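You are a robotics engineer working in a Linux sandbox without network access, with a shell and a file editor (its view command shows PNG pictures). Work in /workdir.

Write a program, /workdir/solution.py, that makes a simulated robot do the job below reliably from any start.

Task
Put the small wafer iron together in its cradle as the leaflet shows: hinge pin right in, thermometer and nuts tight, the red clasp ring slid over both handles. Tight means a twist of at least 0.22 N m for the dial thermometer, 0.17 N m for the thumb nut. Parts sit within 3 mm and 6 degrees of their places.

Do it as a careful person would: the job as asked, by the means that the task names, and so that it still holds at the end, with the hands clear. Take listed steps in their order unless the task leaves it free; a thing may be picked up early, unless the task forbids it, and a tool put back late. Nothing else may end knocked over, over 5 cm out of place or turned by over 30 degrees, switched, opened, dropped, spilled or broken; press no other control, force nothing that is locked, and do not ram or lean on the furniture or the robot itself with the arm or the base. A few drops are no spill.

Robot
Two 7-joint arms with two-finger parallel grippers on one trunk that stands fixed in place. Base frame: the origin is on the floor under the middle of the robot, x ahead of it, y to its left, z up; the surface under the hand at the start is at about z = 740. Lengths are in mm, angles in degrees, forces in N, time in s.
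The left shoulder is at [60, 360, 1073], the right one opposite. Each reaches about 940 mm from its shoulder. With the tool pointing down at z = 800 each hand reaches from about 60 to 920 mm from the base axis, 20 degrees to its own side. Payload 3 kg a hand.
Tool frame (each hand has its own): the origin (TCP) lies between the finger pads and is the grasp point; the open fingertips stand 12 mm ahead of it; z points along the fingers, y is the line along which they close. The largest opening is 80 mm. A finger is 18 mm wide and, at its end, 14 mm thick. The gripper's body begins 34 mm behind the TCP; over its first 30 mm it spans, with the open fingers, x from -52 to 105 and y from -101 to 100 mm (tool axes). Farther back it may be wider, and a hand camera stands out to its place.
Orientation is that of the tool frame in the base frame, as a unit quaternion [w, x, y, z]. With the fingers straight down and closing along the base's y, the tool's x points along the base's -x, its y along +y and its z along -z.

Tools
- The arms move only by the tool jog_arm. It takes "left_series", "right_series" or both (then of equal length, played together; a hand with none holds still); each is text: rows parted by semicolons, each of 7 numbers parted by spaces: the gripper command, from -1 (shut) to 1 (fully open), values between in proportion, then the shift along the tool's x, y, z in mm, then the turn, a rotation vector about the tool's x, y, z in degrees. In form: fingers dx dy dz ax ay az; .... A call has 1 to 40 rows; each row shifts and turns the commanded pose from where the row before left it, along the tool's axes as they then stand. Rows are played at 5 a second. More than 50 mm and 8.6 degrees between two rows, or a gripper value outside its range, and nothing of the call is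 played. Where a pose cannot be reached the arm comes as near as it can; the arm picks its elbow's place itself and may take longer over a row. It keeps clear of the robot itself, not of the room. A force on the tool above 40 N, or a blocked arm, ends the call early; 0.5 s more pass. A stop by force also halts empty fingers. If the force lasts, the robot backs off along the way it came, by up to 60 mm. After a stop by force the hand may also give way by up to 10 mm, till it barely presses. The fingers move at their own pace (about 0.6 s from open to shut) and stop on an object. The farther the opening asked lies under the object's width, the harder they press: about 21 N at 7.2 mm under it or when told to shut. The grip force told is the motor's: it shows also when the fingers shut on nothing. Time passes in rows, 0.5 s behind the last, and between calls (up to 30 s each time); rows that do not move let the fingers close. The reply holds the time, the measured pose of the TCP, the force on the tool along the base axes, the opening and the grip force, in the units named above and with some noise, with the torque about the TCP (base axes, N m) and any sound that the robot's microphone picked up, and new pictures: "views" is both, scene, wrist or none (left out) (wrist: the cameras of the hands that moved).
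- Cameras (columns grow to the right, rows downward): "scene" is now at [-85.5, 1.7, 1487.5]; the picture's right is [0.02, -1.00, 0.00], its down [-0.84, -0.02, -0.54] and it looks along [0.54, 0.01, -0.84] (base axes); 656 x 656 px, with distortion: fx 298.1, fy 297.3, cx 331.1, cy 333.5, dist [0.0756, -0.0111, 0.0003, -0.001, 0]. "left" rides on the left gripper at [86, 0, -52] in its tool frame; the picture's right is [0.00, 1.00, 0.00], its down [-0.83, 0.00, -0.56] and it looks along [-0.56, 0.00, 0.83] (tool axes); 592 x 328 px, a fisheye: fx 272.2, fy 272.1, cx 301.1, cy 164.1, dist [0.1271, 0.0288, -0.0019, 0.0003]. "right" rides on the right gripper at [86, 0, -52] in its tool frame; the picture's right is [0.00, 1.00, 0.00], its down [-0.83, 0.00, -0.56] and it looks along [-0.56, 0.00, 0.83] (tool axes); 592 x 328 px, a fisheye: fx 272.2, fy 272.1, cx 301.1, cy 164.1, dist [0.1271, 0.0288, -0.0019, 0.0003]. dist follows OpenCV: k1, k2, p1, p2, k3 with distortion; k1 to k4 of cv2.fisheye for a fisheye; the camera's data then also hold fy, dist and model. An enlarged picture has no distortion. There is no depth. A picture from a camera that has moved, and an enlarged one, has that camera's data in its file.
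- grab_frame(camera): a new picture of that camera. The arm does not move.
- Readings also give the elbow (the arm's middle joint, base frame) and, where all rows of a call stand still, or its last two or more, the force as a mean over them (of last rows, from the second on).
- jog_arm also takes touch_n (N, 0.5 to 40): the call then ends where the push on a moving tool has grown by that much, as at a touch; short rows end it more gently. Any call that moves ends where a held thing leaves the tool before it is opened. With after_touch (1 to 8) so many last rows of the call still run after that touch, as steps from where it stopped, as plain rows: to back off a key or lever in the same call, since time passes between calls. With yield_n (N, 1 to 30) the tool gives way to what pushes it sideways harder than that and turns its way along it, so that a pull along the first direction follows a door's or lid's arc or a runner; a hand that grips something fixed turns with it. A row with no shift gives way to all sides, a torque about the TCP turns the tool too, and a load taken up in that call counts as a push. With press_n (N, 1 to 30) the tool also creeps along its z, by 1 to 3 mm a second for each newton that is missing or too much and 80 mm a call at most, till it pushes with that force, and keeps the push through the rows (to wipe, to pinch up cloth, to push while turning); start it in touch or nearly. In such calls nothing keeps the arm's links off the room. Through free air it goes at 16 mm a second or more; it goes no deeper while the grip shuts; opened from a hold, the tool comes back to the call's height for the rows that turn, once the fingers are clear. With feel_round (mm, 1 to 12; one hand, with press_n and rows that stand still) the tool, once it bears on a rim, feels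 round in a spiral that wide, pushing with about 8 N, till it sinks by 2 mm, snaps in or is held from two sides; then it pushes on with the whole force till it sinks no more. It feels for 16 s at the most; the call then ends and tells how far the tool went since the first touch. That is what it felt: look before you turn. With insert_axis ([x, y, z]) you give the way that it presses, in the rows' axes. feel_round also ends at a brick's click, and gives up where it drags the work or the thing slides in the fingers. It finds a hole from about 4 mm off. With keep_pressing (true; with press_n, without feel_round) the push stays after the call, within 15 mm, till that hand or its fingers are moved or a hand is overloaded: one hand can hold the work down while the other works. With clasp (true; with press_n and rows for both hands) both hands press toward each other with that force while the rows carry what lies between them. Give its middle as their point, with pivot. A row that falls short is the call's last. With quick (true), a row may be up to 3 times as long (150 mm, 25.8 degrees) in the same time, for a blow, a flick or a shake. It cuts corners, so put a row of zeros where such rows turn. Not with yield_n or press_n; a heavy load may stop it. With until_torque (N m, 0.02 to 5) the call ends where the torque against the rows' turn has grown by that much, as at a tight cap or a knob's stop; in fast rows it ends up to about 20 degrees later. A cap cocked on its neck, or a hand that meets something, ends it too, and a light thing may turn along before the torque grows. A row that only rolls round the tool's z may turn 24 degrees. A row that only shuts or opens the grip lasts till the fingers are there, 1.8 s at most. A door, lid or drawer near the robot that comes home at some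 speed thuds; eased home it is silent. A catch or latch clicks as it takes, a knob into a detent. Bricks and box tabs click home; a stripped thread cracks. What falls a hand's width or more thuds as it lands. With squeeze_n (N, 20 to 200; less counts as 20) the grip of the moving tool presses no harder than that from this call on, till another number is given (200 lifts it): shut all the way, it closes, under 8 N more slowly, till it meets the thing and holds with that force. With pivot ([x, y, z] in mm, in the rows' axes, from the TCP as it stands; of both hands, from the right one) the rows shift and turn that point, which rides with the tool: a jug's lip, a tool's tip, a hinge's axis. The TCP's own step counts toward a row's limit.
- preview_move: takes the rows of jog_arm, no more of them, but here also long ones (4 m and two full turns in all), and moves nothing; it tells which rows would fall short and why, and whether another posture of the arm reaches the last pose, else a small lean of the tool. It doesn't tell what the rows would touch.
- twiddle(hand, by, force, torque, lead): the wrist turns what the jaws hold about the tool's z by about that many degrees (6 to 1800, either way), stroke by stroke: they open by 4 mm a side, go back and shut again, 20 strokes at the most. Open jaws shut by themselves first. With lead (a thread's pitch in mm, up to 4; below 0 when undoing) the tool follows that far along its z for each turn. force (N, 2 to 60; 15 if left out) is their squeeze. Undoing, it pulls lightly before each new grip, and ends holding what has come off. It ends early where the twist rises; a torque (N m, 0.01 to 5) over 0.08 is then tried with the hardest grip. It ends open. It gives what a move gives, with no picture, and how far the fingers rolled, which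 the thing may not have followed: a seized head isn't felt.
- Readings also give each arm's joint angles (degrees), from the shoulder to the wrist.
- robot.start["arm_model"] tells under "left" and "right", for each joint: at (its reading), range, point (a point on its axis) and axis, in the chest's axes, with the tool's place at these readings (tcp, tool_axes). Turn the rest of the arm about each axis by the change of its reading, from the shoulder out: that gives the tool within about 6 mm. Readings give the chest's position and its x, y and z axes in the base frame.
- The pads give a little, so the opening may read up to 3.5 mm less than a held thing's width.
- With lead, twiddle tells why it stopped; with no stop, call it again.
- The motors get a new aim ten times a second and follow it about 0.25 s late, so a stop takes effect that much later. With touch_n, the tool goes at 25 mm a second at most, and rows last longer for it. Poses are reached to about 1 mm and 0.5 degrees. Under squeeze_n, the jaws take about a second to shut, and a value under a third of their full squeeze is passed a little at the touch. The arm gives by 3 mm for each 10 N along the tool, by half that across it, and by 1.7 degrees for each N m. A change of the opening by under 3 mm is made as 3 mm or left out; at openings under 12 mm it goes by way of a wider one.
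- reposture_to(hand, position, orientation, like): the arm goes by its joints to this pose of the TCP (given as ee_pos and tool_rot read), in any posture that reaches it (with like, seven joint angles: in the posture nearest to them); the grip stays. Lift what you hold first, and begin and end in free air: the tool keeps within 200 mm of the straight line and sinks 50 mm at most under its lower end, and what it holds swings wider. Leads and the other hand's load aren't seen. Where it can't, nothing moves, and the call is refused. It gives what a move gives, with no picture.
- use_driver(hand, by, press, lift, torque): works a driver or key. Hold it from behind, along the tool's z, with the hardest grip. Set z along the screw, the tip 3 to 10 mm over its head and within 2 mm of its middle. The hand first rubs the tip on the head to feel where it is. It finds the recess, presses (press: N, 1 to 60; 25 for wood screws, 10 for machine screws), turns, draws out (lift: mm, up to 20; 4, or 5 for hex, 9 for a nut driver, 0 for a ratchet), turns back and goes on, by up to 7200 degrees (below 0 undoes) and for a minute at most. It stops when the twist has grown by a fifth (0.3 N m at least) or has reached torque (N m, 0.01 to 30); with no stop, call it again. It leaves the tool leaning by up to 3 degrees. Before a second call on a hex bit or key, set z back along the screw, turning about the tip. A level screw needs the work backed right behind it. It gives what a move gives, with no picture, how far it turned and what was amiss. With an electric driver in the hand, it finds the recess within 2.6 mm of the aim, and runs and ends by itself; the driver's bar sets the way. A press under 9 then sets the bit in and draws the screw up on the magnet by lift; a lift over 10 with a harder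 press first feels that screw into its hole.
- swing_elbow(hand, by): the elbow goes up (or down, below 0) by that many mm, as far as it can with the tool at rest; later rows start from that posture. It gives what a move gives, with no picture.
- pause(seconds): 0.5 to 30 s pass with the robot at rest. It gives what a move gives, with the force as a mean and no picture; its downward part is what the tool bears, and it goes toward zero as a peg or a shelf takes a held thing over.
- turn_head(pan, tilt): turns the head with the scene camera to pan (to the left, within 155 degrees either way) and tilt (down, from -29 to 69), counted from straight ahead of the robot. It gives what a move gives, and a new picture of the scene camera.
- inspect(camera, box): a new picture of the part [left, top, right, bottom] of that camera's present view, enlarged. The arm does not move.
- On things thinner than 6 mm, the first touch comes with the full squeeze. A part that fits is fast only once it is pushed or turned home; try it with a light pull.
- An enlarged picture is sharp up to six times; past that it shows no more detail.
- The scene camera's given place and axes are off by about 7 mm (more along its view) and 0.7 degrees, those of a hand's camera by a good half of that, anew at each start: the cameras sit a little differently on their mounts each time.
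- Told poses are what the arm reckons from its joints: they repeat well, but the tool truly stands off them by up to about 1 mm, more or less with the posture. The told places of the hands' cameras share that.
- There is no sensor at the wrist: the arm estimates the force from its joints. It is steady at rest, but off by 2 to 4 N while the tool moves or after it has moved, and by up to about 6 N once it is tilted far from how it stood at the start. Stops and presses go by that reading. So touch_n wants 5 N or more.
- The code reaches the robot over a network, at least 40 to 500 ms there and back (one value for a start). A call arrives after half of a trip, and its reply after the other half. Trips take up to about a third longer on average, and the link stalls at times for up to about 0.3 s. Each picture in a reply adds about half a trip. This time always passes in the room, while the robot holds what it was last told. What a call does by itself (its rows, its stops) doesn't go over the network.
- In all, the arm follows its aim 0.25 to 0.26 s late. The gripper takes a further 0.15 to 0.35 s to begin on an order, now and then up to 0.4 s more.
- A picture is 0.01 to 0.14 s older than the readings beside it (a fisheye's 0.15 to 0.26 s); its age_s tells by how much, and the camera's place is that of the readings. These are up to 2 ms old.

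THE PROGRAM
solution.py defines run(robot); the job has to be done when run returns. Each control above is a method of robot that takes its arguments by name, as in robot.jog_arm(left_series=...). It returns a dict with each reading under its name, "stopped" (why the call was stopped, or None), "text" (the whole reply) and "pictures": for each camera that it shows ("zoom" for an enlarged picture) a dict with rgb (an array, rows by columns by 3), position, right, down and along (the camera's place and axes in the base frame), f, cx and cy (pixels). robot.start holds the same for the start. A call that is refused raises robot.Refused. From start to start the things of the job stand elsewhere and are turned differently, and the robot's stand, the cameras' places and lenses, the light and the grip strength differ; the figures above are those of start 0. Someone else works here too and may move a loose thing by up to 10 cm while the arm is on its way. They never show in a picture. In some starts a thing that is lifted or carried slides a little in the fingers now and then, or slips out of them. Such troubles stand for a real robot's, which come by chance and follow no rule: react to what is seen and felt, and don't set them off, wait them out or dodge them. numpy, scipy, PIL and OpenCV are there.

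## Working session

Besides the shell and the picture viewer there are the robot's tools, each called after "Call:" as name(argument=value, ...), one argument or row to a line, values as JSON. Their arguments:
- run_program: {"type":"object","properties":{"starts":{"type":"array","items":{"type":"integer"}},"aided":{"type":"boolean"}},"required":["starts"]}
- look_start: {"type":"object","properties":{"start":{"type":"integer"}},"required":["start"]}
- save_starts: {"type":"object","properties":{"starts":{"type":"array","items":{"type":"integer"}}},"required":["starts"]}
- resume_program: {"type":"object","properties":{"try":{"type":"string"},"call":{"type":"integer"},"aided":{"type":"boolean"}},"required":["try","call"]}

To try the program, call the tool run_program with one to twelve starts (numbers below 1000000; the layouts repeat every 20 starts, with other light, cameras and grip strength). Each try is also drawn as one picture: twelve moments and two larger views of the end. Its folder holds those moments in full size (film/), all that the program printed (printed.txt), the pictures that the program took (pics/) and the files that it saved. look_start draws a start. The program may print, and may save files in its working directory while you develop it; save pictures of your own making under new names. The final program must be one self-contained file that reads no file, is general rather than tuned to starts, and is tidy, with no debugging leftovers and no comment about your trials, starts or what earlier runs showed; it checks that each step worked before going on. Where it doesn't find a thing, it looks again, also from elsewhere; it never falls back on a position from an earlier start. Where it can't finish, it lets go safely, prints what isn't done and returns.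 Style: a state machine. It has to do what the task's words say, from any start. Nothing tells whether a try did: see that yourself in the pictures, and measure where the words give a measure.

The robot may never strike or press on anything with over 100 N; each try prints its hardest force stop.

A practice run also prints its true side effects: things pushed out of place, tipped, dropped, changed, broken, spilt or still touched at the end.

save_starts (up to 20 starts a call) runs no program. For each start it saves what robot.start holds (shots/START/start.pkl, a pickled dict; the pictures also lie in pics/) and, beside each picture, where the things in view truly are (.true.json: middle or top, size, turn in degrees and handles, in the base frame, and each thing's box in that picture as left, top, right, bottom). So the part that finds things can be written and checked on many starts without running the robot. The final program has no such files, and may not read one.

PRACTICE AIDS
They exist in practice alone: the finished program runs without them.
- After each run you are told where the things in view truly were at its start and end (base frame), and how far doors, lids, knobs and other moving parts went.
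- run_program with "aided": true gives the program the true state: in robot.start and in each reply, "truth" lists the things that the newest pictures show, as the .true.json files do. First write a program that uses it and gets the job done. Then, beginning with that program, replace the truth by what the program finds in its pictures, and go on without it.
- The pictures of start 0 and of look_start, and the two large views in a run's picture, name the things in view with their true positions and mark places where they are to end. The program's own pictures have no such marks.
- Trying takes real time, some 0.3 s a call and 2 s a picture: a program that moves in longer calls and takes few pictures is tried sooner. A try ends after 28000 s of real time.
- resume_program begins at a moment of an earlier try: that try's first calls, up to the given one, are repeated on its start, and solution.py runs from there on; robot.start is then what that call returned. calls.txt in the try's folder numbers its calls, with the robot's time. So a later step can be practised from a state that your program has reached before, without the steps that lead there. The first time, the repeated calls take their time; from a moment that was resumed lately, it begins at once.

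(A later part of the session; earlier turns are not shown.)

Call:
run_program(
  starts=[120,124,133,135,136,137,138,139,142,145,147,149],
)

```text
start 120: the program ran to its end; ended at 1205 s after 397 calls; force stops 0; side effects: none; picture: runs/051_start120/film.png
truly, at the start (base frame, mm): upper baking plate middle [404.0, 263.0, 766.0], turned 86.0 degrees; hinge pin middle [424.0, -180.0, 756.0], turned -90.0 degrees; heat cover middle [663.0, 319.0, 751.0], turned -4.0 degrees; handle grip middle [588.0, -387.0, 747.0], turned 124.0 degrees; clasp ring middle [447.0, -456.0, 754.0], turned 149.0 degrees; heat spacer middle [364.0, -48.0, 745.0], turned -113.0 degrees; heat spacer middle [477.0, -66.0, 745.0], turned -14.0 degrees; dial thermometer middle [643.0, -254.0, 752.0], turned 140.0 degrees; thumb nut middle [457.0, -250.0, 754.0], turned -90.0 degrees; thumb nut middle [414.0, -399.0, 746.0], turned 157.0 degrees; small iron lower half middle [592.0, -5.0, 779.0], turned -90.0 degrees; iron parts board middle [427.0, -245.0, 746.0], turned -90.0 degrees; leaflet middle [823.0, -14.0, 873.0], turned -95.0 degrees; pan support middle [542.0, 577.0, 775.0], turned -90.0 degrees; burner cap middle [412.0, 535.0, 748.0], turned -90.0 degrees; pan support middle [582.0, 577.0, 775.0], turned -90.0 degrees
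truly, at the end (base frame, mm): upper baking plate middle [592.0, -6.0, 801.0], turned -90.0 degrees; hinge pin middle [588.0, 170.0, 784.0], turned -91.0 degrees; heat cover middle [593.0, 75.0, 799.0], turned -34.0 degrees; handle grip middle [591.0, -99.0, 805.0], turned 89.0 degrees; clasp ring middle [591.0, -167.0, 778.0], turned -91.0 degrees; heat spacer middle [591.0, -129.0, 793.0], turned -98.0 degrees; heat spacer middle [592.0, -69.0, 793.0], turned -16.0 degrees; dial thermometer middle [593.0, 76.0, 822.0], turned 155.0 degrees; thumb nut middle [592.0, -129.0, 818.0], turned -91.0 degrees; thumb nut middle [592.0, -69.0, 818.0], turned 169.0 degrees; gas knob middle [371.0, 635.0, 768.0], turned -90.0 degrees; knob rest middle [377.0, 635.0, 746.0], turned -90.0 degrees; take-home box left lid wing middle [399.0, -717.0, 741.0], turned to 0.0 degrees (shut 90.0, open 0.0); burner cup middle [467.0, 605.0, 766.0], turned -90.0 degrees; take-home box left back ear middle [389.0, -824.0, 741.0], turned to 0.0 degrees (shut 90.0, open 0.0); burner cap middle [412.0, 535.0, 748.0], turned -90.0 degrees
truly, parts that move: take-home box left lid wing turns from 90 (shut) to 0 (open) degrees: 0 at the start, 0 to 0 on the way, 0 at the end; take-home box left back ear turns from 90 (shut) to 0 (open) degrees: 0 at the start, 0 to 0 on the way, 0 at the end; take-home box lid turns from 90 (shut) to 0 (open) degrees: 0 at the start, 0 to 0 on the way, 0 at the end; take-home box lid flap turns from 90 (shut) to 0 (open) degrees: 0 at the start, 0 to 0 on the way, 0 at the end; take-home box right lid wing turns from 90 (shut) to 0 (open) degrees: 0 at the start, 0 to 0 on the way, 0 at the end
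The wafer iron is put together.

start 124: the program ran to its end; ended at 1199 s after 432 calls; force stops 0; side effects: none; picture: runs/051_start124/film.png
truly, at the start (base frame, mm): upper baking plate middle [342.0, 265.0, 766.0], turned -80.0 degrees; hinge pin middle [374.0, -130.0, 756.0], turned -90.0 degrees; heat cover middle [556.0, 345.0, 751.0], turned 155.0 degrees; handle grip middle [333.0, 2.0, 747.0], turned 92.0 degrees; clasp ring middle [294.0, -386.0, 754.0], turned -2.0 degrees; heat spacer middle [435.0, -3.0, 745.0], turned 83.0 degrees; heat spacer middle [471.0, -186.0, 745.0], turned -83.0 degrees; dial thermometer middle [535.0, -192.0, 752.0], turned -38.0 degrees; thumb nut middle [381.0, -168.0, 754.0], turned 37.0 degrees; thumb nut middle [436.0, -252.0, 754.0], turned 4.0 degrees; leaflet middle [795.0, 141.0, 873.0], turned -81.0 degrees; small iron lower half middle [542.0, 45.0, 779.0], turned -90.0 degrees; iron parts board middle [377.0, -195.0, 746.0], turned -90.0 degrees
truly, at the end (base frame, mm): upper baking plate middle [541.0, 45.0, 801.0], turned -90.0 degrees; hinge pin middle [537.0, 221.0, 784.0], turned -91.0 degrees; heat cover middle [541.0, 126.0, 799.0], turned 124.0 degrees; handle grip middle [540.0, -48.0, 805.0], turned 90.0 degrees; clasp ring middle [540.0, -116.0, 778.0], turned -90.0 degrees; heat spacer middle [540.0, -18.0, 793.0], turned 158.0 degrees; heat spacer middle [540.0, -78.0, 793.0], turned 7.0 degrees; dial thermometer middle [541.0, 127.0, 822.0], turned -57.0 degrees; thumb nut middle [541.0, -18.0, 818.0], turned 56.0 degrees; thumb nut middle [541.0, -78.0, 818.0], turned 5.0 degrees; gas knob middle [321.0, 685.0, 768.0], turned -90.0 degrees; burner cup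 middle [417.0, 655.0, 766.0], turned -90.0 degrees; knob rest middle [327.0, 685.0, 746.0], turned -90.0 degrees; take-home box left lid wing middle [349.0, -667.0, 741.0], turned to 0.0 degrees (shut 90.0, open 0.0); take-home box left back ear middle [339.0, -774.0, 741.0], turned to 0.0 degrees (shut 90.0, open 0.0); burner cap middle [362.0, 585.0, 748.0], turned -90.0 degrees
truly, parts that move: take-home box left lid wing turns from 90 (shut) to 0 (open) degrees: 0 at the start, 0 to 0 on the way, 0 at the end; take-home box lid turns from 90 (shut) to 0 (open) degrees: 0 at the start, 0 to 0 on the way, 0 at the end; take-home box left back ear turns from 90 (shut) to 0 (open) degrees: 0 at the start, 0 to 0 on the way, 0 at the end; take-home box back wall turns from 90 (shut) to 0 (open) degrees: -0 at the start, -0 to -0 on the way, -0 at the end; take-home box left side turns from 90 (shut) to 0 (open) degrees: 0 at the start, 0 to 0 on the way, 0 at the end; take-home box lid flap turns from 90 (shut) to 0 (open) degrees: 0 at the start, 0 to 0 on the way, 0 at the end
measure: the right arm did not get through: there is no free way
The wafer iron is put together.

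start 133: the program ran to its end; ended at 1160 s after 459 calls; force stops 0; side effects: none; picture: runs/051_start133/film.png
truly, at the start (base frame, mm): upper baking plate middle [531.0, 185.0, 766.0], turned -90.0 degrees; hinge pin middle [526.0, -121.0, 756.0], turned -89.0 degrees; heat cover middle [734.0, 421.0, 751.0], turned 17.0 degrees; handle grip middle [777.0, -294.0, 747.0], turned -179.0 degrees; clasp ring middle [593.0, -422.0, 754.0], turned -3.0 degrees; heat spacer middle [457.0, -33.0, 745.0], turned 78.0 degrees; heat spacer middle [483.0, -359.0, 745.0], turned 63.0 degrees; dial thermometer middle [755.0, -225.0, 752.0], turned 159.0 degrees; thumb nut middle [545.0, -197.0, 754.0], turned -134.0 degrees; thumb nut middle [577.0, -248.0, 754.0], turned -89.0 degrees; iron parts board middle [529.0, -186.0, 746.0], turned -89.0 degrees; small iron lower half middle [692.0, 45.0, 779.0], turned -90.0 degrees
truly, at the end (base frame, mm): upper baking plate middle [691.0, 45.0, 801.0], turned -90.0 degrees; hinge pin middle [687.0, 221.0, 784.0], turned -90.0 degrees; heat cover middle [692.0, 126.0, 799.0], turned 1.0 degrees; handle grip middle [691.0, -48.0, 805.0], turned -90.0 degrees; clasp ring middle [690.0, -116.0, 778.0], turned 90.0 degrees; heat spacer middle [691.0, -78.0, 793.0], turned 70.0 degrees; heat spacer middle [691.0, -18.0, 793.0], turned 92.0 degrees; dial thermometer middle [692.0, 127.0, 822.0], turned 164.0 degrees; thumb nut middle [691.0, -18.0, 818.0], turned -121.0 degrees; thumb nut middle [691.0, -78.0, 818.0], turned -89.0 degrees; gas knob middle [471.0, 685.0, 768.0], turned -90.0 degrees; knob rest middle [477.0, 685.0, 746.0], turned -90.0 degrees; take-home box left lid wing middle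 [498.0, -668.0, 741.0], turned to 0.0 degrees (shut 90.0, open 0.0); take-home box left back ear middle [489.0, -774.0, 741.0], turned to 0.0 degrees (shut 90.0, open 0.0); burner cap middle [512.0, 585.0, 748.0], turned -90.0 degrees; burner cup middle [567.0, 655.0, 766.0], turned -90.0 degrees
truly, parts that move: take-home box left lid wing turns from 90 (shut) to 0 (open) degrees: 0 at the start, 0 to 0 on the way, 0 at the end; take-home box left back ear turns from 90 (shut) to 0 (open) degrees: 0 at the start, 0 to 0 on the way, 0 at the end; take-home box left side turns from 90 (shut) to 0 (open) degrees: 0 at the start, 0 to 0 on the way, 0 at the end; take-home box lid turns from 90 (shut) to 0 (open) degrees: 0 at the start, 0 to 0 on the way, 0 at the end; take-home box lid flap turns from 90 (shut) to 0 (open) degrees: 0 at the start, 0 to 0 on the way, 0 at the end; take-home box right lid wing turns from 90 (shut) to 0 (open) degrees: 0 at the start, 0 to 0 on the way, 0 at the end
grasp: the spacer has been moved
The wafer iron is put together.

start 135: the program ran to its end; ended at 1225 s after 608 calls; force stops 0; side effects: none; picture: runs/051_start135/film.png
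truly, at the start (base frame, mm): upper baking plate middle [417.0, 190.0, 766.0], turned -105.0 degrees; hinge pin middle [462.0, -186.0, 756.0], turned -88.0 degrees; heat cover middle [699.0, 252.0, 751.0], turned -68.0 degrees; handle grip middle [609.0, -381.0, 747.0], turned -97.0 degrees; clasp ring middle [414.0, -432.0, 754.0], turned 19.0 degrees; heat spacer middle [797.0, -386.0, 745.0], turned 0.0 degrees; heat spacer middle [536.0, -274.0, 753.0], turned 158.0 degrees; dial thermometer middle [712.0, -331.0, 752.0], turned 79.0 degrees; thumb nut middle [497.0, -255.0, 754.0], turned -88.0 degrees; thumb nut middle [525.0, -362.0, 750.0], turned 157.0 degrees; iron parts board middle [467.0, -251.0, 746.0], turned -88.0 degrees; small iron lower half middle [642.0, -55.0, 779.0], turned -90.0 degrees; leaflet middle [875.0, -75.0, 873.0], turned -93.0 degrees
truly, at the end (base frame, mm): upper baking plate middle [644.0, -57.0, 801.0], turned -90.0 degrees; hinge pin middle [638.0, 119.0, 784.0], turned -91.0 degrees; heat cover middle [645.0, 24.0, 799.0], turned -80.0 degrees; handle grip middle [644.0, -150.0, 805.0], turned -91.0 degrees; clasp ring middle [414.0, -432.0, 754.0], turned 19.0 degrees; heat spacer middle [644.0, -180.0, 793.0], turned 32.0 degrees; heat spacer middle [644.0, -120.0, 793.0], turned -143.0 degrees; dial thermometer middle [645.0, 25.0, 822.0], turned 90.0 degrees; thumb nut middle [644.0, -120.0, 818.0], turned -101.0 degrees; thumb nut middle [640.0, -195.0, 818.0], turned 117.0 degrees; gas knob middle [421.0, 585.0, 768.0], turned -90.0 degrees; take-home box left lid wing middle [448.0, -768.0, 741.0], turned to 0.0 degrees (shut 90.0, open 0.0); knob rest middle [427.0, 585.0, 746.0], turned -90.0 degrees; take-home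 box left back ear middle [439.0, -874.0, 741.0], turned to 0.0 degrees (shut 90.0, open 0.0); burner cup middle [517.0, 555.0, 766.0], turned -90.0 degrees; take-home box lid flap middle [552.0, -672.0, 741.0], turned to 0.0 degrees (shut 90.0, open 0.0)
truly, parts that move: take-home box left lid wing turns from 90 (shut) to 0 (open) degrees: 0 at the start, 0 to 0 on the way, 0 at the end; take-home box left back ear turns from 90 (shut) to 0 (open) degrees: 0 at the start, 0 to 0 on the way, 0 at the end; take-home box lid flap turns from 90 (shut) to 0 (open) degrees: 0 at the start, 0 to 0 on the way, 0 at the end; take-home box lid turns from 90 (shut) to 0 (open) degrees: 0 at the start, 0 to 0 on the way, 0 at the end; take-home box right lid wing turns from 90 (shut) to 0 (open) degrees: 0 at the start, 0 to 0 on the way, 0 at the end
carry: the part has slipped out of its hold
measure: the thumb nut is not where it was
measure: the thumb nut is not where it was
choose: the thumb nut is not in sight
measure: the thumb nut is not where it was
measure: the thumb nut is not where it was
measure: the thumb nut is not where it was
measure: no hand can take the thumb nut
measure: no hand can take the thumb nut
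Not done: thumb nut, clasp ring

start 136: the program ran to its end; ended at 1143 s after 426 calls; force stops 0; side effects: none; picture: runs/051_start136/film.png
truly, at the start (base frame, mm): upper baking plate middle [483.0, 225.0, 766.0], turned 79.0 degrees; hinge pin middle [524.0, -230.0, 756.0], turned -90.0 degrees; heat cover middle [687.0, 310.0, 751.0], turned 94.0 degrees; handle grip middle [531.0, -135.0, 747.0], turned 14.0 degrees; clasp ring middle [422.0, -380.0, 754.0], turned -71.0 degrees; heat spacer middle [564.0, -72.0, 745.0], turned 132.0 degrees; heat spacer middle [671.0, -388.0, 745.0], turned -150.0 degrees; dial thermometer middle [754.0, -353.0, 752.0], turned -31.0 degrees; thumb nut middle [557.0, -300.0, 754.0], turned -90.0 degrees; thumb nut middle [645.0, -343.0, 746.0], turned 86.0 degrees; iron parts board middle [527.0, -295.0, 746.0], turned -90.0 degrees; take-home box lid flap middle [602.0, -672.0, 741.0], turned to 0.0 degrees (shut 90.0, open 0.0); small iron lower half middle [692.0, -55.0, 779.0], turned -90.0 degrees
truly, at the end (base frame, mm): upper baking plate middle [693.0, -57.0, 801.0], turned -91.0 degrees; hinge pin middle [689.0, 119.0, 784.0], turned -92.0 degrees; heat cover middle [695.0, 25.0, 799.0], turned 64.0 degrees; handle grip middle [691.0, -150.0, 805.0], turned 90.0 degrees; clasp ring middle [691.0, -217.0, 778.0], turned -91.0 degrees; heat spacer middle [692.0, -119.0, 793.0], turned 118.0 degrees; heat spacer middle [691.0, -179.0, 793.0], turned -135.0 degrees; dial thermometer middle [694.0, 26.0, 822.0], turned -18.0 degrees; thumb nut middle [692.0, -119.0, 818.0], turned -89.0 degrees; thumb nut middle [691.0, -179.0, 818.0], turned 92.0 degrees; gas knob middle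 [471.0, 585.0, 768.0], turned -90.0 degrees; knob rest middle [477.0, 585.0, 746.0], turned -90.0 degrees; take-home box left lid wing middle [499.0, -767.0, 741.0], turned to 0.0 degrees (shut 90.0, open 0.0); take-home box left back ear middle [489.0, -874.0, 741.0], turned to 0.0 degrees (shut 90.0, open 0.0); burner cup middle [567.0, 555.0, 766.0], turned -90.0 degrees; burner cap middle [512.0, 485.0, 748.0], turned -90.0 degrees
truly, parts that move: take-home box lid flap turns from 90 (shut) to 0 (open) degrees: 0 at the start, 0 to 0 on the way, 0 at the end; take-home box left lid wing turns from 90 (shut) to 0 (open) degrees: 0 at the start, 0 to 0 on the way, 0 at the end; take-home box left back ear turns from 90 (shut) to 0 (open) degrees: 0 at the start, 0 to 0 on the way, 0 at the end; take-home box lid turns from 90 (shut) to 0 (open) degrees: 0 at the start, 0 to 0 on the way, 0 at the end
The wafer iron is put together.

start 137: the program ran to its end; ended at 1221 s after 422 calls; force stops 0; side effects: none; picture: runs/051_start137/film.png
truly, at the start (base frame, mm): upper baking plate middle [415.0, 173.0, 766.0], turned -88.0 degrees; hinge pin middle [424.0, -123.0, 756.0], turned -95.0 degrees; heat cover middle [690.0, 332.0, 751.0], turned 6.0 degrees; handle grip middle [569.0, -257.0, 747.0], turned -87.0 degrees; clasp ring middle [362.0, -391.0, 754.0], turned -40.0 degrees; heat spacer middle [426.0, -91.0, 753.0], turned -2.0 degrees; heat spacer middle [470.0, -45.0, 745.0], turned -160.0 degrees; dial thermometer middle [660.0, -230.0, 752.0], turned 63.0 degrees; thumb nut middle [472.0, -201.0, 754.0], turned -68.0 degrees; thumb nut middle [469.0, -334.0, 746.0], turned -123.0 degrees; small iron lower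 half middle [592.0, 45.0, 779.0], turned -90.0 degrees; iron parts board middle [421.0, -188.0, 746.0], turned -95.0 degrees; leaflet middle [824.0, -34.0, 873.0], turned -91.0 degrees
truly, at the end (base frame, mm): upper baking plate middle [592.0, 45.0, 801.0], turned -90.0 degrees; hinge pin middle [587.0, 221.0, 784.0], turned -91.0 degrees; heat cover middle [593.0, 127.0, 799.0], turned -25.0 degrees; handle grip middle [592.0, -48.0, 805.0], turned -91.0 degrees; clasp ring middle [592.0, -116.0, 778.0], turned 89.0 degrees; heat spacer middle [592.0, -78.0, 793.0], turned -2.0 degrees; heat spacer middle [592.0, -19.0, 793.0], turned -144.0 degrees; dial thermometer middle [593.0, 127.0, 822.0], turned 66.0 degrees; thumb nut middle [591.0, -78.0, 818.0], turned -68.0 degrees; thumb nut middle [592.0, -18.0, 818.0], turned -107.0 degrees; gas knob middle [371.0, 685.0, 768.0], turned -90.0 degrees; knob rest middle [377.0, 685.0, 746.0], turned -90.0 degrees; take-home box left lid wing middle [398.0, -668.0, 741.0], turned to 0.0 degrees (shut 90.0, open 0.0); burner cup middle [467.0, 655.0, 766.0], turned -90.0 degrees; take-home box left back ear middle [389.0, -774.0, 741.0], turned to 0.0 degrees (shut 90.0, open 0.0); burner cap middle [412.0, 585.0, 748.0], turned -90.0 degrees
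truly, parts that move: take-home box left lid wing turns from 90 (shut) to 0 (open) degrees: 0 at the start, 0 to 0 on the way, 0 at the end; take-home box left back ear turns from 90 (shut) to 0 (open) degrees: 0 at the start, 0 to 0 on the way, 0 at the end; take-home box left side turns from 90 (shut) to 0 (open) degrees: 0 at the start, 0 to 0 on the way, 0 at the end; take-home box lid turns from 90 (shut) to 0 (open) degrees: 0 at the start, 0 to 0 on the way, 0 at the end; take-home box back wall turns from 90 (shut) to 0 (open) degrees: -0 at the start, -0 to -0 on the way, -0 at the end; take-home box lid flap turns from 90 (shut) to 0 (open) degrees: 0 at the start, 0 to 0 on the way, 0 at the end
The wafer iron is put together.

start 138: the program ran to its end; ended at 1302 s after 431 calls; force stops 0; side effects: none; picture: runs/051_start138/film.png
truly, at the start (base frame, mm): upper baking plate middle [470.0, 193.0, 766.0], turned -90.0 degrees; hinge pin middle [455.0, -118.0, 756.0], turned -88.0 degrees; heat cover middle [751.0, 359.0, 751.0], turned 88.0 degrees; handle grip middle [642.0, -311.0, 747.0], turned -22.0 degrees; clasp ring middle [388.0, -347.0, 754.0], turned -48.0 degrees; heat spacer middle [714.0, -11.0, 745.0], turned -10.0 degrees; heat spacer middle [370.0, 165.0, 745.0], turned 21.0 degrees; dial thermometer middle [711.0, -188.0, 752.0], turned 102.0 degrees; thumb nut middle [490.0, -187.0, 754.0], turned -88.0 degrees; thumb nut middle [509.0, -223.0, 754.0], turned -177.0 degrees; iron parts board middle [460.0, -183.0, 746.0], turned -88.0 degrees; small iron lower half middle [642.0, 45.0, 779.0], turned -90.0 degrees; take-home box lid flap middle [552.0, -572.0, 741.0], turned to 0.0 degrees (shut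 90.0, open 0.0); leaflet middle [917.0, 41.0, 873.0], turned -86.0 degrees; burner cap middle [462.0, 585.0, 748.0], turned -90.0 degrees
truly, at the end (base frame, mm): upper baking plate middle [642.0, 45.0, 801.0], turned -90.0 degrees; hinge pin middle [636.0, 221.0, 784.0], turned -91.0 degrees; heat cover middle [642.0, 126.0, 799.0], turned 72.0 degrees; handle grip middle [641.0, -48.0, 805.0], turned 90.0 degrees; clasp ring middle [641.0, -117.0, 778.0], turned -91.0 degrees; heat spacer middle [641.0, -18.0, 793.0], turned -75.0 degrees; heat spacer middle [641.0, -79.0, 793.0], turned 19.0 degrees; dial thermometer middle [642.0, 127.0, 822.0], turned 108.0 degrees; thumb nut middle [642.0, -78.0, 818.0], turned -89.0 degrees; thumb nut middle [642.0, -18.0, 818.0], turned 170.0 degrees; gas knob middle [421.0, 685.0, 768.0], turned -90.0 degrees; knob rest middle [427.0, 685.0, 746.0], turned -90.0 degrees; take-home box left lid wing middle [449.0, -667.0, 741.0], turned to 0.0 degrees (shut 90.0, open 0.0); take-home box left back ear middle [439.0, -774.0, 741.0], turned to 0.0 degrees (shut 90.0, open 0.0); burner cup middle [517.0, 655.0, 766.0], turned -90.0 degrees; burner cap middle [462.0, 585.0, 748.0], turned -90.0 degrees
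truly, parts that move: take-home box lid flap turns from 90 (shut) to 0 (open) degrees: 0 at the start, 0 to 0 on the way, 0 at the end; take-home box left lid wing turns from 90 (shut) to 0 (open) degrees: 0 at the start, 0 to 0 on the way, 0 at the end; take-home box left back ear turns from 90 (shut) to 0 (open) degrees: 0 at the start, 0 to 0 on the way, 0 at the end; take-home box left side turns from 90 (shut) to 0 (open) degrees: 0 at the start, 0 to 0 on the way, 0 at the end; take-home box lid turns from 90 (shut) to 0 (open) degrees: 0 at the start, 0 to 0 on the way, 0 at the end; take-home box back wall turns from 90 (shut) to 0 (open) degrees: -0 at the start, -0 to -0 on the way, -0 at the end; take-home box right lid wing turns from 90 (shut) to 0 (open) degrees: 0 at the start, 0 to 0 on the way, 0 at the end
The wafer iron is put together.

start 139: the program ran to its end; ended at 1196 s after 427 calls; force stops 0; side effects: none; picture: runs/051_start139/film.png
truly, at the start (base frame, mm): upper baking plate middle [378.0, 13.0, 766.0], turned -89.0 degrees; hinge pin middle [412.0, -278.0, 756.0], turned -93.0 degrees; heat cover middle [573.0, 210.0, 751.0], turned -55.0 degrees; handle grip middle [681.0, -463.0, 747.0], turned 90.0 degrees; clasp ring middle [413.0, -443.0, 762.0], turned 88.0 degrees; heat spacer middle [548.0, -271.0, 745.0], turned -45.0 degrees; heat spacer middle [476.0, -357.0, 753.0], turned 163.0 degrees; dial thermometer middle [599.0, -378.0, 752.0], turned -70.0 degrees; thumb nut middle [434.0, -370.0, 754.0], turned 22.0 degrees; thumb nut middle [454.0, -505.0, 746.0], turned 168.0 degrees; small iron lower half middle [592.0, -105.0, 779.0], turned -90.0 degrees; leaflet middle [821.0, -78.0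, 873.0], turned -78.0 degrees; iron parts board middle [411.0, -343.0, 746.0], turned -93.0 degrees; take-home box lid flap middle [502.0, -722.0, 741.0], turned to 0.0 degrees (shut 90.0, open 0.0); take-home box lid middle [502.0, -820.0, 741.0], turned to 0.0 degrees (shut 90.0, open 0.0); take-home box left lid wing middle [398.0, -818.0, 741.0], turned to 0.0 degrees (shut 90.0, open 0.0)
truly, at the end (base frame, mm): upper baking plate middle [591.0, -105.0, 801.0], turned -90.0 degrees; hinge pin middle [586.0, 71.0, 784.0], turned -91.0 degrees; heat cover middle [592.0, -24.0, 799.0], turned -69.0 degrees; handle grip middle [591.0, -198.0, 805.0], turned 90.0 degrees; clasp ring middle [591.0, -266.0, 778.0], turned 90.0 degrees; heat spacer middle [591.0, -168.0, 793.0], turned -15.0 degrees; heat spacer middle [591.0, -229.0, 793.0], turned 178.0 degrees; dial thermometer middle [591.0, -23.0, 822.0], turned -58.0 degrees; thumb nut middle [591.0, -228.0, 818.0], turned 24.0 degrees; thumb nut middle [591.0, -168.0, 818.0], turned -176.0 degrees; gas knob middle [371.0, 535.0, 768.0], turned -90.0 degrees; take-home box left lid wing middle [398.0, -818.0, 741.0], turned to 0.0 degrees (shut 90.0, open 0.0); knob rest middle [377.0, 535.0, 746.0], turned -90.0 degrees; take-home box lid flap middle [502.0, -722.0, 741.0], turned to 0.0 degrees (shut 90.0, open 0.0); burner cup middle [467.0, 505.0, 766.0], turned -90.0 degrees; take-home box lid middle [502.0, -820.0, 741.0], turned to 0.0 degrees (shut 90.0, open 0.0)
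truly, parts that move: take-home box lid flap turns from 90 (shut) to 0 (open) degrees: 0 at the start, 0 to 0 on the way, 0 at the end; take-home box lid turns from 90 (shut) to 0 (open) degrees: 0 at the start, 0 to 0 on the way, 0 at the end; take-home box left lid wing turns from 90 (shut) to 0 (open) degrees: 0 at the start, 0 to 0 on the way, 0 at the end; take-home box left back ear turns from 90 (shut) to 0 (open) degrees: 0 at the start, 0 to 0 on the way, 0 at the end; take-home box back wall turns from 90 (shut) to 0 (open) degrees: -0 at the start, -0 to -0 on the way, -0 at the end; take-home box right lid wing turns from 90 (shut) to 0 (open) degrees: 0 at the start, 0 to 0 on the way, 0 at the end
The wafer iron is put together.

start 142: the program ran to its end; ended at 1214 s after 490 calls; force stops 2, the hardest at 51 N; side effects: none; picture: runs/051_start142/film.png
truly, at the start (base frame, mm): upper baking plate middle [402.0, 94.0, 766.0], turned -93.0 degrees; hinge pin middle [412.0, -226.0, 756.0], turned -88.0 degrees; heat cover middle [599.0, 321.0, 751.0], turned 147.0 degrees; handle grip middle [574.0, -353.0, 747.0], turned -82.0 degrees; clasp ring middle [431.0, -516.0, 754.0], turned 176.0 degrees; heat spacer middle [437.0, -149.0, 745.0], turned -87.0 degrees; heat spacer middle [339.0, -385.0, 749.0], turned -157.0 degrees; dial thermometer middle [689.0, -359.0, 752.0], turned 32.0 degrees; thumb nut middle [455.0, -267.0, 754.0], turned -12.0 degrees; thumb nut middle [518.0, -489.0, 746.0], turned 9.0 degrees; iron parts board middle [417.0, -291.0, 746.0], turned -88.0 degrees; small iron lower half middle [592.0, -55.0, 779.0], turned -90.0 degrees; take-home box lid flap middle [502.0, -672.0, 741.0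], turned to 0.0 degrees (shut 90.0, open 0.0)
truly, at the end (base frame, mm): upper baking plate middle [592.0, -56.0, 801.0], turned -90.0 degrees; hinge pin middle [588.0, 119.0, 784.0], turned -91.0 degrees; heat cover middle [593.0, 25.0, 799.0], turned 116.0 degrees; handle grip middle [591.0, -149.0, 805.0], turned -90.0 degrees; clasp ring middle [590.0, -217.0, 778.0], turned -91.0 degrees; heat spacer middle [591.0, -120.0, 793.0], turned -70.0 degrees; heat spacer middle [591.0, -179.0, 793.0], turned -143.0 degrees; dial thermometer middle [593.0, 26.0, 822.0], turned 50.0 degrees; thumb nut middle [591.0, -179.0, 818.0], turned -11.0 degrees; thumb nut middle [592.0, -119.0, 818.0], turned 39.0 degrees; gas knob middle [371.0, 585.0, 768.0], turned -90.0 degrees; take-home box left lid wing middle [399.0, -767.0, 741.0], turned to 0.0 degrees (shut 90.0, open 0.0); knob rest middle [377.0, 585.0, 746.0], turned -90.0 degrees; burner cup middle [467.0, 555.0, 766.0], turned -90.0 degrees; take-home box left back ear middle [389.0, -874.0, 741.0], turned to 0.0 degrees (shut 90.0, open 0.0); take-home box lid flap middle [502.0, -672.0, 741.0], turned to 0.0 degrees (shut 90.0, open 0.0)
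truly, parts that move: take-home box lid flap turns from 90 (shut) to 0 (open) degrees: 0 at the start, 0 to 0 on the way, 0 at the end; take-home box left lid wing turns from 90 (shut) to 0 (open) degrees: 0 at the start, 0 to 0 on the way, 0 at the end; take-home box left back ear turns from 90 (shut) to 0 (open) degrees: 0 at the start, 0 to 0 on the way, 0 at the end; take-home box lid turns from 90 (shut) to 0 (open) degrees: 0 at the start, 0 to 0 on the way, 0 at the end; take-home box back wall turns from 90 (shut) to 0 (open) degrees: -0 at the start, -0 to -0 on the way, -0 at the end; take-home box right lid wing turns from 90 (shut) to 0 (open) degrees: 0 at the start, 0 to 0 on the way, 0 at the end
grasp: the fingers missed the spacer
grasp: the fingers missed the spacer
grasp: the fingers missed the spacer
The wafer iron is put together.

start 145: the program ran to its end; ended at 1146 s after 437 calls; force stops 0; side effects: none; picture: runs/051_start145/film.png
truly, at the start (base frame, mm): upper baking plate middle [485.0, 297.0, 766.0], turned 101.0 degrees; hinge pin middle [503.0, -160.0, 756.0], turned -90.0 degrees; heat cover middle [715.0, 232.0, 751.0], turned 63.0 degrees; handle grip middle [534.0, 15.0, 747.0], turned -76.0 degrees; clasp ring middle [609.0, -412.0, 754.0], turned 130.0 degrees; heat spacer middle [799.0, -258.0, 745.0], turned -61.0 degrees; heat spacer middle [488.0, -374.0, 745.0], turned 83.0 degrees; dial thermometer middle [730.0, -277.0, 752.0], turned -58.0 degrees; thumb nut middle [535.0, -230.0, 754.0], turned -90.0 degrees; thumb nut middle [537.0, -311.0, 754.0], turned -132.0 degrees; iron parts board middle [506.0, -225.0, 746.0], turned -90.0 degrees; small iron lower half middle [692.0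, -5.0, 779.0], turned -90.0 degrees; take-home box lid flap middle [602.0, -622.0, 741.0], turned to 0.0 degrees (shut 90.0, open 0.0)
truly, at the end (base frame, mm): upper baking plate middle [692.0, -5.0, 801.0], turned -90.0 degrees; hinge pin middle [686.0, 171.0, 784.0], turned -91.0 degrees; heat cover middle [692.0, 76.0, 799.0], turned 46.0 degrees; handle grip middle [691.0, -98.0, 805.0], turned -90.0 degrees; clasp ring middle [691.0, -167.0, 778.0], turned -91.0 degrees; heat spacer middle [691.0, -68.0, 793.0], turned -46.0 degrees; heat spacer middle [691.0, -128.0, 793.0], turned 99.0 degrees; dial thermometer middle [692.0, 77.0, 822.0], turned -45.0 degrees; thumb nut middle [692.0, -68.0, 818.0], turned -88.0 degrees; thumb nut middle [691.0, -128.0, 818.0], turned -132.0 degrees; gas knob middle [471.0, 635.0, 768.0], turned -90.0 degrees; knob rest middle [477.0, 635.0, 746.0], turned -90.0 degrees; take-home box left lid wing middle [499.0, -717.0, 741.0], turned to 0.0 degrees (shut 90.0, open 0.0); take-home box left back ear middle [489.0, -824.0, 741.0], turned to 0.0 degrees (shut 90.0, open 0.0); burner cup middle [567.0, 605.0, 766.0], turned -90.0 degrees; burner cap middle [512.0, 535.0, 748.0], turned -90.0 degrees
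truly, parts that move: take-home box lid flap turns from 90 (shut) to 0 (open) degrees: 0 at the start, 0 to 0 on the way, 0 at the end; take-home box left lid wing turns from 90 (shut) to 0 (open) degrees: 0 at the start, 0 to 0 on the way, 0 at the end; take-home box left back ear turns from 90 (shut) to 0 (open) degrees: 0 at the start, 0 to 0 on the way, 0 at the end; take-home box left side turns from 90 (shut) to 0 (open) degrees: 0 at the start, 0 to 0 on the way, 0 at the end; take-home box lid turns from 90 (shut) to 0 (open) degrees: 0 at the start, 0 to 0 on the way, 0 at the end; take-home box right lid wing turns from 90 (shut) to 0 (open) degrees: 0 at the start, 0 to 0 on the way, 0 at the end
The wafer iron is put together.

start 147: the program ran to its end; ended at 1401 s after 475 calls; force stops 0; side effects: none; picture: runs/051_start147/film.png
truly, at the start (base frame, mm): upper baking plate middle [542.0, 263.0, 766.0], turned 101.0 degrees; hinge pin middle [563.0, -173.0, 756.0], turned -95.0 degrees; heat cover middle [741.0, 373.0, 751.0], turned -174.0 degrees; handle grip middle [723.0, -335.0, 747.0], turned -68.0 degrees; clasp ring middle [588.0, -422.0, 754.0], turned 125.0 degrees; heat spacer middle [484.0, -259.0, 753.0], turned -162.0 degrees; heat spacer middle [605.0, 8.0, 745.0], turned -14.0 degrees; dial thermometer middle [853.0, -283.0, 752.0], turned -124.0 degrees; thumb nut middle [568.0, -273.0, 754.0], turned 35.0 degrees; thumb nut middle [635.0, -390.0, 746.0], turned -162.0 degrees; iron parts board middle [560.0, -238.0, 746.0], turned -95.0 degrees; small iron lower half middle [742.0, -5.0, 779.0], turned -90.0 degrees; burner cap middle [562.0, 535.0, 748.0], turned -90.0 degrees
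truly, at the end (base frame, mm): upper baking plate middle [741.0, -5.0, 801.0], turned -90.0 degrees; hinge pin middle [736.0, 171.0, 784.0], turned -91.0 degrees; heat cover middle [742.0, 77.0, 799.0], turned 156.0 degrees; handle grip middle [741.0, -98.0, 805.0], turned -90.0 degrees; clasp ring middle [741.0, -165.0, 778.0], turned 90.0 degrees; heat spacer middle [742.0, -67.0, 793.0], turned -147.0 degrees; heat spacer middle [741.0, -127.0, 793.0], turned -30.0 degrees; dial thermometer middle [742.0, 77.0, 822.0], turned -68.0 degrees; thumb nut middle [741.0, -128.0, 818.0], turned 20.0 degrees; thumb nut middle [741.0, -68.0, 818.0], turned -151.0 degrees; gas knob middle [521.0, 635.0, 768.0], turned -90.0 degrees; knob rest middle [527.0, 635.0, 746.0], turned -90.0 degrees; take-home box left lid wing middle [549.0, -717.0, 741.0], turned to 0.0 degrees (shut 90.0, open 0.0); take-home box left back ear middle [539.0, -824.0, 741.0], turned to 0.0 degrees (shut 90.0, open 0.0); burner cap middle [562.0, 535.0, 748.0], turned -90.0 degrees; burner cup middle [617.0, 605.0, 766.0], turned -90.0 degrees
truly, parts that move: take-home box left lid wing turns from 90 (shut) to 0 (open) degrees: 0 at the start, 0 to 0 on the way, 0 at the end; take-home box left back ear turns from 90 (shut) to 0 (open) degrees: 0 at the start, 0 to 0 on the way, 0 at the end; take-home box lid flap turns from 90 (shut) to 0 (open) degrees: 0 at the start, 0 to 0 on the way, 0 at the end; take-home box lid turns from 90 (shut) to 0 (open) degrees: 0 at the start, 0 to 0 on the way, 0 at the end; take-home box right lid wing turns from 90 (shut) to 0 (open) degrees: 0 at the start, 0 to 0 on the way, 0 at the end
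carry: the part has slipped out of its hold
The wafer iron is put together.

start 149: the program ran to its end; ended at 1053 s after 404 calls; force stops 0; side effects: none; picture: runs/051_start149/film.png
truly, at the start (base frame, mm): upper baking plate middle [460.0, 324.0, 766.0], turned -95.0 degrees; hinge pin middle [446.0, -76.0, 756.0], turned -87.0 degrees; heat cover middle [664.0, 363.0, 751.0], turned 90.0 degrees; handle grip middle [760.0, -276.0, 747.0], turned 114.0 degrees; clasp ring middle [545.0, -365.0, 754.0], turned -32.0 degrees; heat spacer middle [670.0, -107.0, 745.0], turned 171.0 degrees; heat spacer middle [421.0, 61.0, 745.0], turned -75.0 degrees; dial thermometer middle [735.0, -159.0, 752.0], turned 90.0 degrees; thumb nut middle [471.0, -160.0, 754.0], turned 105.0 degrees; thumb nut middle [514.0, -201.0, 754.0], turned -75.0 degrees; iron parts board middle [452.0, -140.0, 746.0], turned -87.0 degrees; small iron lower half middle [642.0, 95.0, 779.0], turned -90.0 degrees; pan support middle [592.0, 677.0, 775.0], turned -90.0 degrees; pan support middle [632.0, 677.0, 775.0], turned -90.0 degrees
truly, at the end (base frame, mm): upper baking plate middle [641.0, 95.0, 801.0], turned -90.0 degrees; hinge pin middle [636.0, 271.0, 784.0], turned -91.0 degrees; heat cover middle [641.0, 176.0, 799.0], turned 75.0 degrees; handle grip middle [641.0, 2.0, 805.0], turned 89.0 degrees; clasp ring middle [640.0, -66.0, 778.0], turned 90.0 degrees; heat spacer middle [642.0, 31.0, 793.0], turned 141.0 degrees; heat spacer middle [642.0, -29.0, 793.0], turned -59.0 degrees; dial thermometer middle [641.0, 177.0, 822.0], turned 24.0 degrees; thumb nut middle [641.0, 32.0, 818.0], turned 92.0 degrees; thumb nut middle [641.0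, -28.0, 818.0], turned -75.0 degrees; gas knob middle [421.0, 735.0, 768.0], turned -90.0 degrees; knob rest middle [427.0, 735.0, 746.0], turned -90.0 degrees; take-home box left back ear middle [439.0, -724.0, 741.0], turned to 0.0 degrees (shut 90.0, open 0.0); burner cap middle [462.0, 635.0, 748.0], turned -90.0 degrees; take-home box left lid wing middle [448.0, -618.0, 741.0], turned to 0.0 degrees (shut 90.0, open 0.0); burner cup middle [517.0, 705.0, 766.0], turned -90.0 degrees
truly, parts that move: take-home box left back ear turns from 90 (shut) to 0 (open) degrees: 0 at the start, 0 to 0 on the way, 0 at the end; take-home box left lid wing turns from 90 (shut) to 0 (open) degrees: 0 at the start, 0 to 0 on the way, 0 at the end; take-home box left side turns from 90 (shut) to 0 (open) degrees: 0 at the start, 0 to 0 on the way, 0 at the end; take-home box back wall turns from 90 (shut) to 0 (open) degrees: -0 at the start, -0 to -0 on the way, -0 at the end; take-home box lid turns from 90 (shut) to 0 (open) degrees: 0 at the start, 0 to 0 on the way, 0 at the end; take-home box lid flap turns from 90 (shut) to 0 (open) degrees: 0 at the start, 0 to 0 on the way, 0 at the end; take-home box right lid wing turns from 90 (shut) to 0 (open) degrees: 0 at the start, 0 to 0 on the way, 0 at the end
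The wafer iron is put together.
```

```bash
cd /workdir && cp -r src dev/src_v6 && cp solution.py dev/solution_v6.py && cat dev/around.sh dev/lg.sh dev/resume.sh dev/h6.py; ls runs/051_start135 | head; ls runs/051_start135/pics | wc -l; grep -n "" runs/051_start135/calls.txt | cut -c1-150 | sed -n 345,420p
```

```text
#!/bin/bash
# around.sh TRY fromcall tocall [width]
/workdir/dev/lg.sh $1 ${4:-170} | awk -v a=$2 -v b=$3 '/^== /{match($0,/call [0-9]+/); c=substr($0,RSTART+5,RLENGTH-5)+0} c>=a && c<=b' | grep -v -E "^ (stock|fit (lower|upper))" | sed -E 's/\{.touch_n.: ([0-9.]+)\}/T\1/; s/ \(call ([0-9]+)\)/ @\1/; s/stopped in row [0-9]+: //'
#!/bin/bash
# compact log
grep -v -E "^  #[0-9]+ t=[0-9]+ [lr] n[0-9]+ \[.*[0-9] $" /workdir/runs/$1/log.txt | sed -E 's/ +/ /g; s/\[ /[/g; s/ \]/]/g; s/ \((left|right) hand\)//; s/the force on the tool changed by as much as was asked.*/TOUCH/; s/; the commanded pose is now the measured one//; s/ T \[[^]]*\]//' | cut -c1-${2:-230}
#!/bin/bash
# usage: resume.sh TRY CALL [extra dev files]
cd /workdir; t=$1; c=$2; shift; shift
python3 -c "
import zlib,base64
open('dev/_resume.py','w').write('RESUME=%r\n'%base64.b64encode(zlib.compress(open('runs/$t/snap/$c.pkl','rb').read())).decode())"
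dev/build.sh log.py _resume.py "$@"
MAXTROUBLE=8
_drive6=drive
def drive(job,state,until=None):
    first=job.step
    return _drive6(job,state,lambda job,state: first.done and state.__name__=='choose')
def HOOK(job,state):
    b=job.bench
    b.fixed=np.concatenate([COLUMNS,apply(b.centred[LOWER],CRADLE_WALLS)])
    return state
calls.txt
film
film.png
pics
printed.txt
solution.py
318
345:345 841.0 s jog_arm
346:346 841.0 s inspect
347:347 842.0 s preview_move
348:348 845.2 s jog_arm
349:349 845.3 s inspect
350:350 845.9 s preview_move
351:351 848.1 s jog_arm
352:352 848.2 s inspect
353:353 848.5 s preview_move
354:354 851.6 s jog_arm
355:355 851.8 s inspect
356:356 855.3 s pause
357:357 856.4 s pause
358:358 856.5 s preview_move
359:359 858.7 s jog_arm
360:360 858.8 s inspect
361:361 859.2 s preview_move
362:362 862.5 s jog_arm
363:363 862.5 s inspect
364:364 863.5 s preview_move
365:365 865.1 s jog_arm
366:366 865.2 s inspect
367:367 865.8 s preview_move
368:368 871.0 s jog_arm
369:369 871.1 s inspect
370:370 871.4 s preview_move
371:371 876.8 s jog_arm
372:372 876.9 s inspect
373:373 880.3 s pause
374:374 881.4 s pause
375:375 881.5 s preview_move
376:376 886.1 s jog_arm
377:377 886.2 s inspect
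378:378 886.7 s inspect
379:379 887.3 s inspect
380:380 887.8 s preview_move
381:381 892.4 s jog_arm
382:382 892.5 s inspect
383:383 892.9 s preview_move
384:384 897.5 s jog_arm
385:385 897.8 s preview_move
386:386 902.5 s jog_arm
387:387 902.5 s inspect
388:388 902.8 s preview_move
389:389 907.4 s jog_arm
390:390 907.5 s preview_move
391:391 910.5 s jog_arm
392:392 910.7 s inspect
393:393 911.4 s preview_move
394:394 913.8 s jog_arm
395:395 913.9 s inspect
396:396 914.4 s preview_move
397:397 918.4 s jog_arm
398:398 918.6 s preview_move
399:399 923.4 s jog_arm
400:400 923.5 s inspect
401:401 924.0 s preview_move
402:402 926.4 s jog_arm
403:403 926.5 s inspect
404:404 926.9 s preview_move
405:405 930.5 s jog_arm
406:406 930.7 s preview_move
407:407 934.3 s jog_arm
408:408 934.4 s inspect
409:409 934.7 s preview_move
410:410 937.1 s jog_arm
411:411 937.2 s inspect
412:412 937.7 s preview_move
413:413 942.1 s jog_arm
414:414 942.3 s preview_move
415:415 947.3 s jog_arm
416:416 947.4 s inspect
417:417 947.7 s preview_move
418:418 950.1 s jog_arm
419:419 950.2 s inspect
420:420 950.5 s preview_move
```

View /workdir/runs/051_start135/film.png

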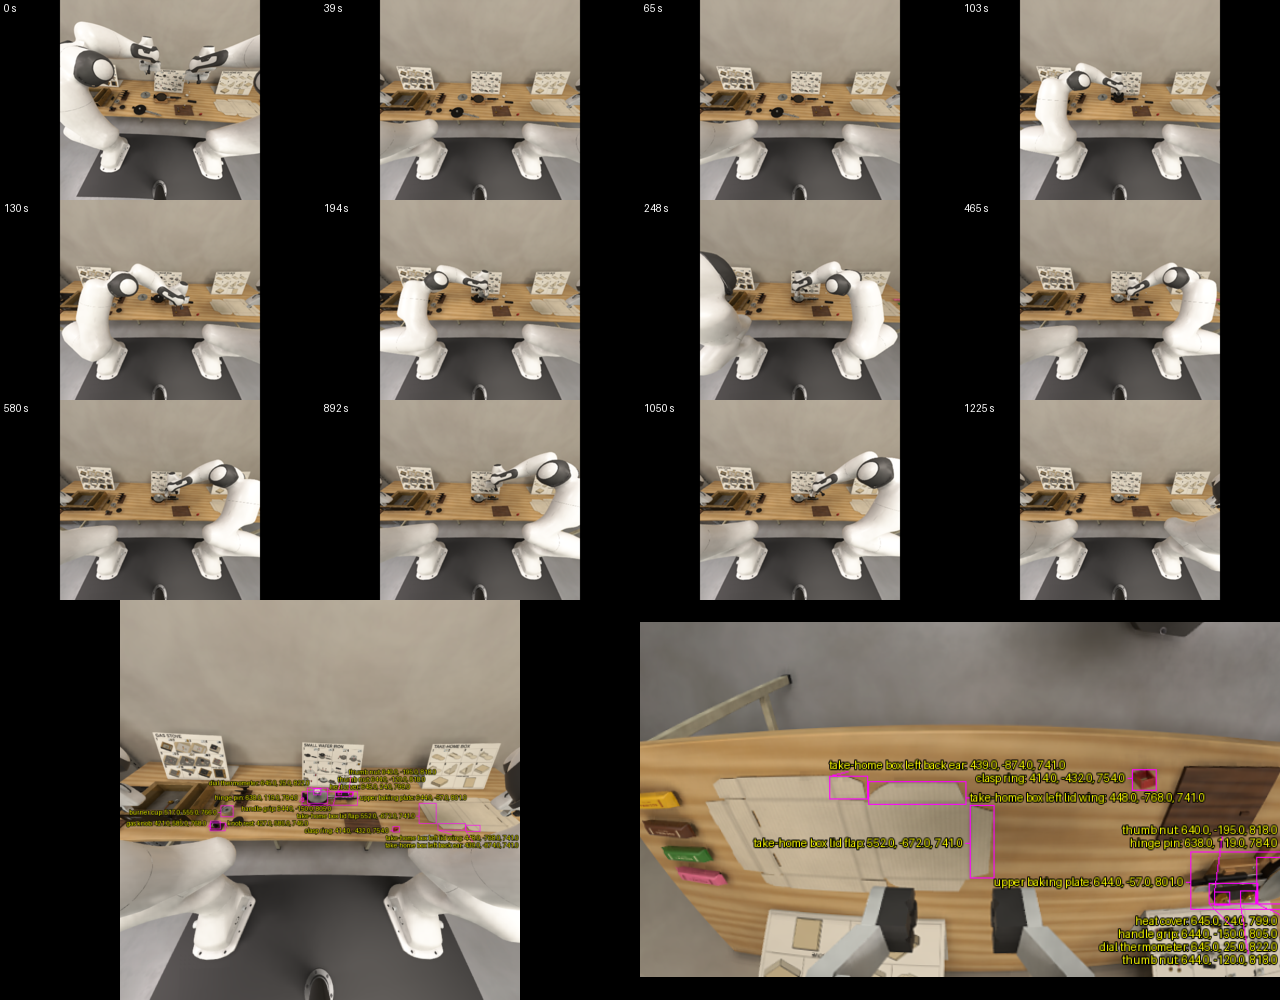

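```bash
cd /workdir && cat dev/vw.py; sed -n 320,346p runs/051_start135/calls.txt; ls runs/051_start135/pics | grep png | sed -n 85,125p; cat runs/051_start142/printed.txt; awk '{print $1,$2,$4}' runs/051_start142/calls.txt | grep -n pause
```

```text
# usage: vw.py TRY n1 n2 ... [-c cols] [-s size] [-raw]   overlay of the last fits on logged views
import sys,pickle,cv2,numpy as np
def stream(p):
    out=[]
    try:
        with open(p,'rb') as f:
            while True: out.append(pickle.load(f))
    except (EOFError,FileNotFoundError): pass
    return out
def load(t):
    return {v['n']:v for v in stream(f'/workdir/runs/{t}/views.pkl')},stream(f'/workdir/runs/{t}/fits.pkl')
def tile(v,fits,size,raw=False,crop=1.0):
    im=cv2.imdecode(v['png'],1); im=(255*(im/255.)**0.7).astype(np.uint8)
    n=im.shape[0]; k=size/(n*crop); o=n*(1-crop)/2
    im=cv2.warpAffine(im,np.array([[k,0,-o*k+(k-1)/2],[0,k,-o*k+(k-1)/2]]),(size,size),flags=cv2.INTER_CUBIC)
    last={}
    for f in fits:
        if f[0]==v['n']: last[f[1]]=f
    txt=str(v['n'])
    for c,f in zip([(0,255,0),(255,0,255),(255,255,0),(0,128,255)]*3,last.values()):
        txt+=f' {f[1][:9]} {f[2]:.2f}'
        if not raw:
            for p in f[3]: cv2.circle(im,tuple(np.int32(((p-o)*k+(k-1)/2)*8)),5,c,-1,cv2.LINE_AA,3)
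    cv2.putText(im,txt,(3,14),0,0.45,(0,0,0),3); cv2.putText(im,txt,(3,14),0,0.45,(255,255,255),1)
    return im
def sheet(tiles,c,out='/tmp/m.png'):
    tiles=tiles+[np.zeros_like(tiles[0])]*(-len(tiles)%c)
    cv2.imwrite(out,np.vstack([np.hstack(tiles[i:i+c]) for i in range(0,len(tiles),c)]))
if __name__=='__main__':
    a=sys.argv[1:]; opt=dict(c=3,s=420,z=1.0); raw='-raw' in a; a=[x for x in a if x!='-raw']
    for k in opt:
        if '-'+k in a: i=a.index('-'+k); opt[k]=type(opt[k])(a[i+1]); del a[i:i+2]
    tiles=[]
    for x in a:
        if 'start' in x: V,F=load(x); continue
        lo,_,hi=x.partition('-')
        tiles+=[tile(V[n],F,opt['s'],raw,opt['z']) for n in range(int(lo),int(hi or lo)+1) if n in V]
    sheet(tiles,min(opt['c'],len(tiles)))
320 802.5 s jog_arm
321 802.6 s inspect
322 802.9 s preview_move
323 806.1 s jog_arm
324 806.2 s inspect
325 808.9 s preview_move
326 812.0 s jog_arm
327 812.1 s inspect
328 813.5 s jog_arm
329 816.7 s jog_arm
330 817.9 s jog_arm
331 820.0 s jog_arm
332 820.3 s preview_move
333 823.3 s jog_arm
334 824.4 s pause
335 825.5 s pause
336 826.7 s jog_arm
337 828.5 s jog_arm
338 828.6 s preview_move
339 831.4 s jog_arm
340 831.5 s inspect
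341 832.0 s preview_move
342 835.2 s jog_arm
343 835.3 s inspect
344 835.7 s preview_move
345 841.0 s jog_arm
346 841.0 s inspect
367_zoom.png
370_zoom.png
383_zoom.png
386_zoom.png
389_zoom.png
393_zoom.png
396_zoom.png
399_zoom.png
404_zoom.png
407_zoom.png
410_zoom.png
413_zoom.png
416_zoom.png
421_zoom.png
422_zoom.png
423_zoom.png
427_zoom.png
432_zoom.png
437_zoom.png
440_zoom.png
445_zoom.png
448_zoom.png
453_zoom.png
456_zoom.png
462_zoom.png
465_zoom.png
470_zoom.png
473_zoom.png
478_zoom.png
481_zoom.png
488_zoom.png
489_zoom.png
490_zoom.png
493_zoom.png
501_zoom.png
506_zoom.png
509_zoom.png
516_zoom.png
519_zoom.png
524_zoom.png
527_zoom.png
grasp: the fingers missed the spacer
grasp: the fingers missed the spacer
grasp: the fingers missed the spacer
The wafer iron is put together.
207:207 450.4 pause
224:224 476.5 pause
225:225 477.6 pause
246:246 511.5 pause
247:247 512.6 pause
268:268 544.9 pause
269:269 546.0 pause
359:359 683.6 pause
386:386 882.4 pause
486:486 1207.5 pause
```

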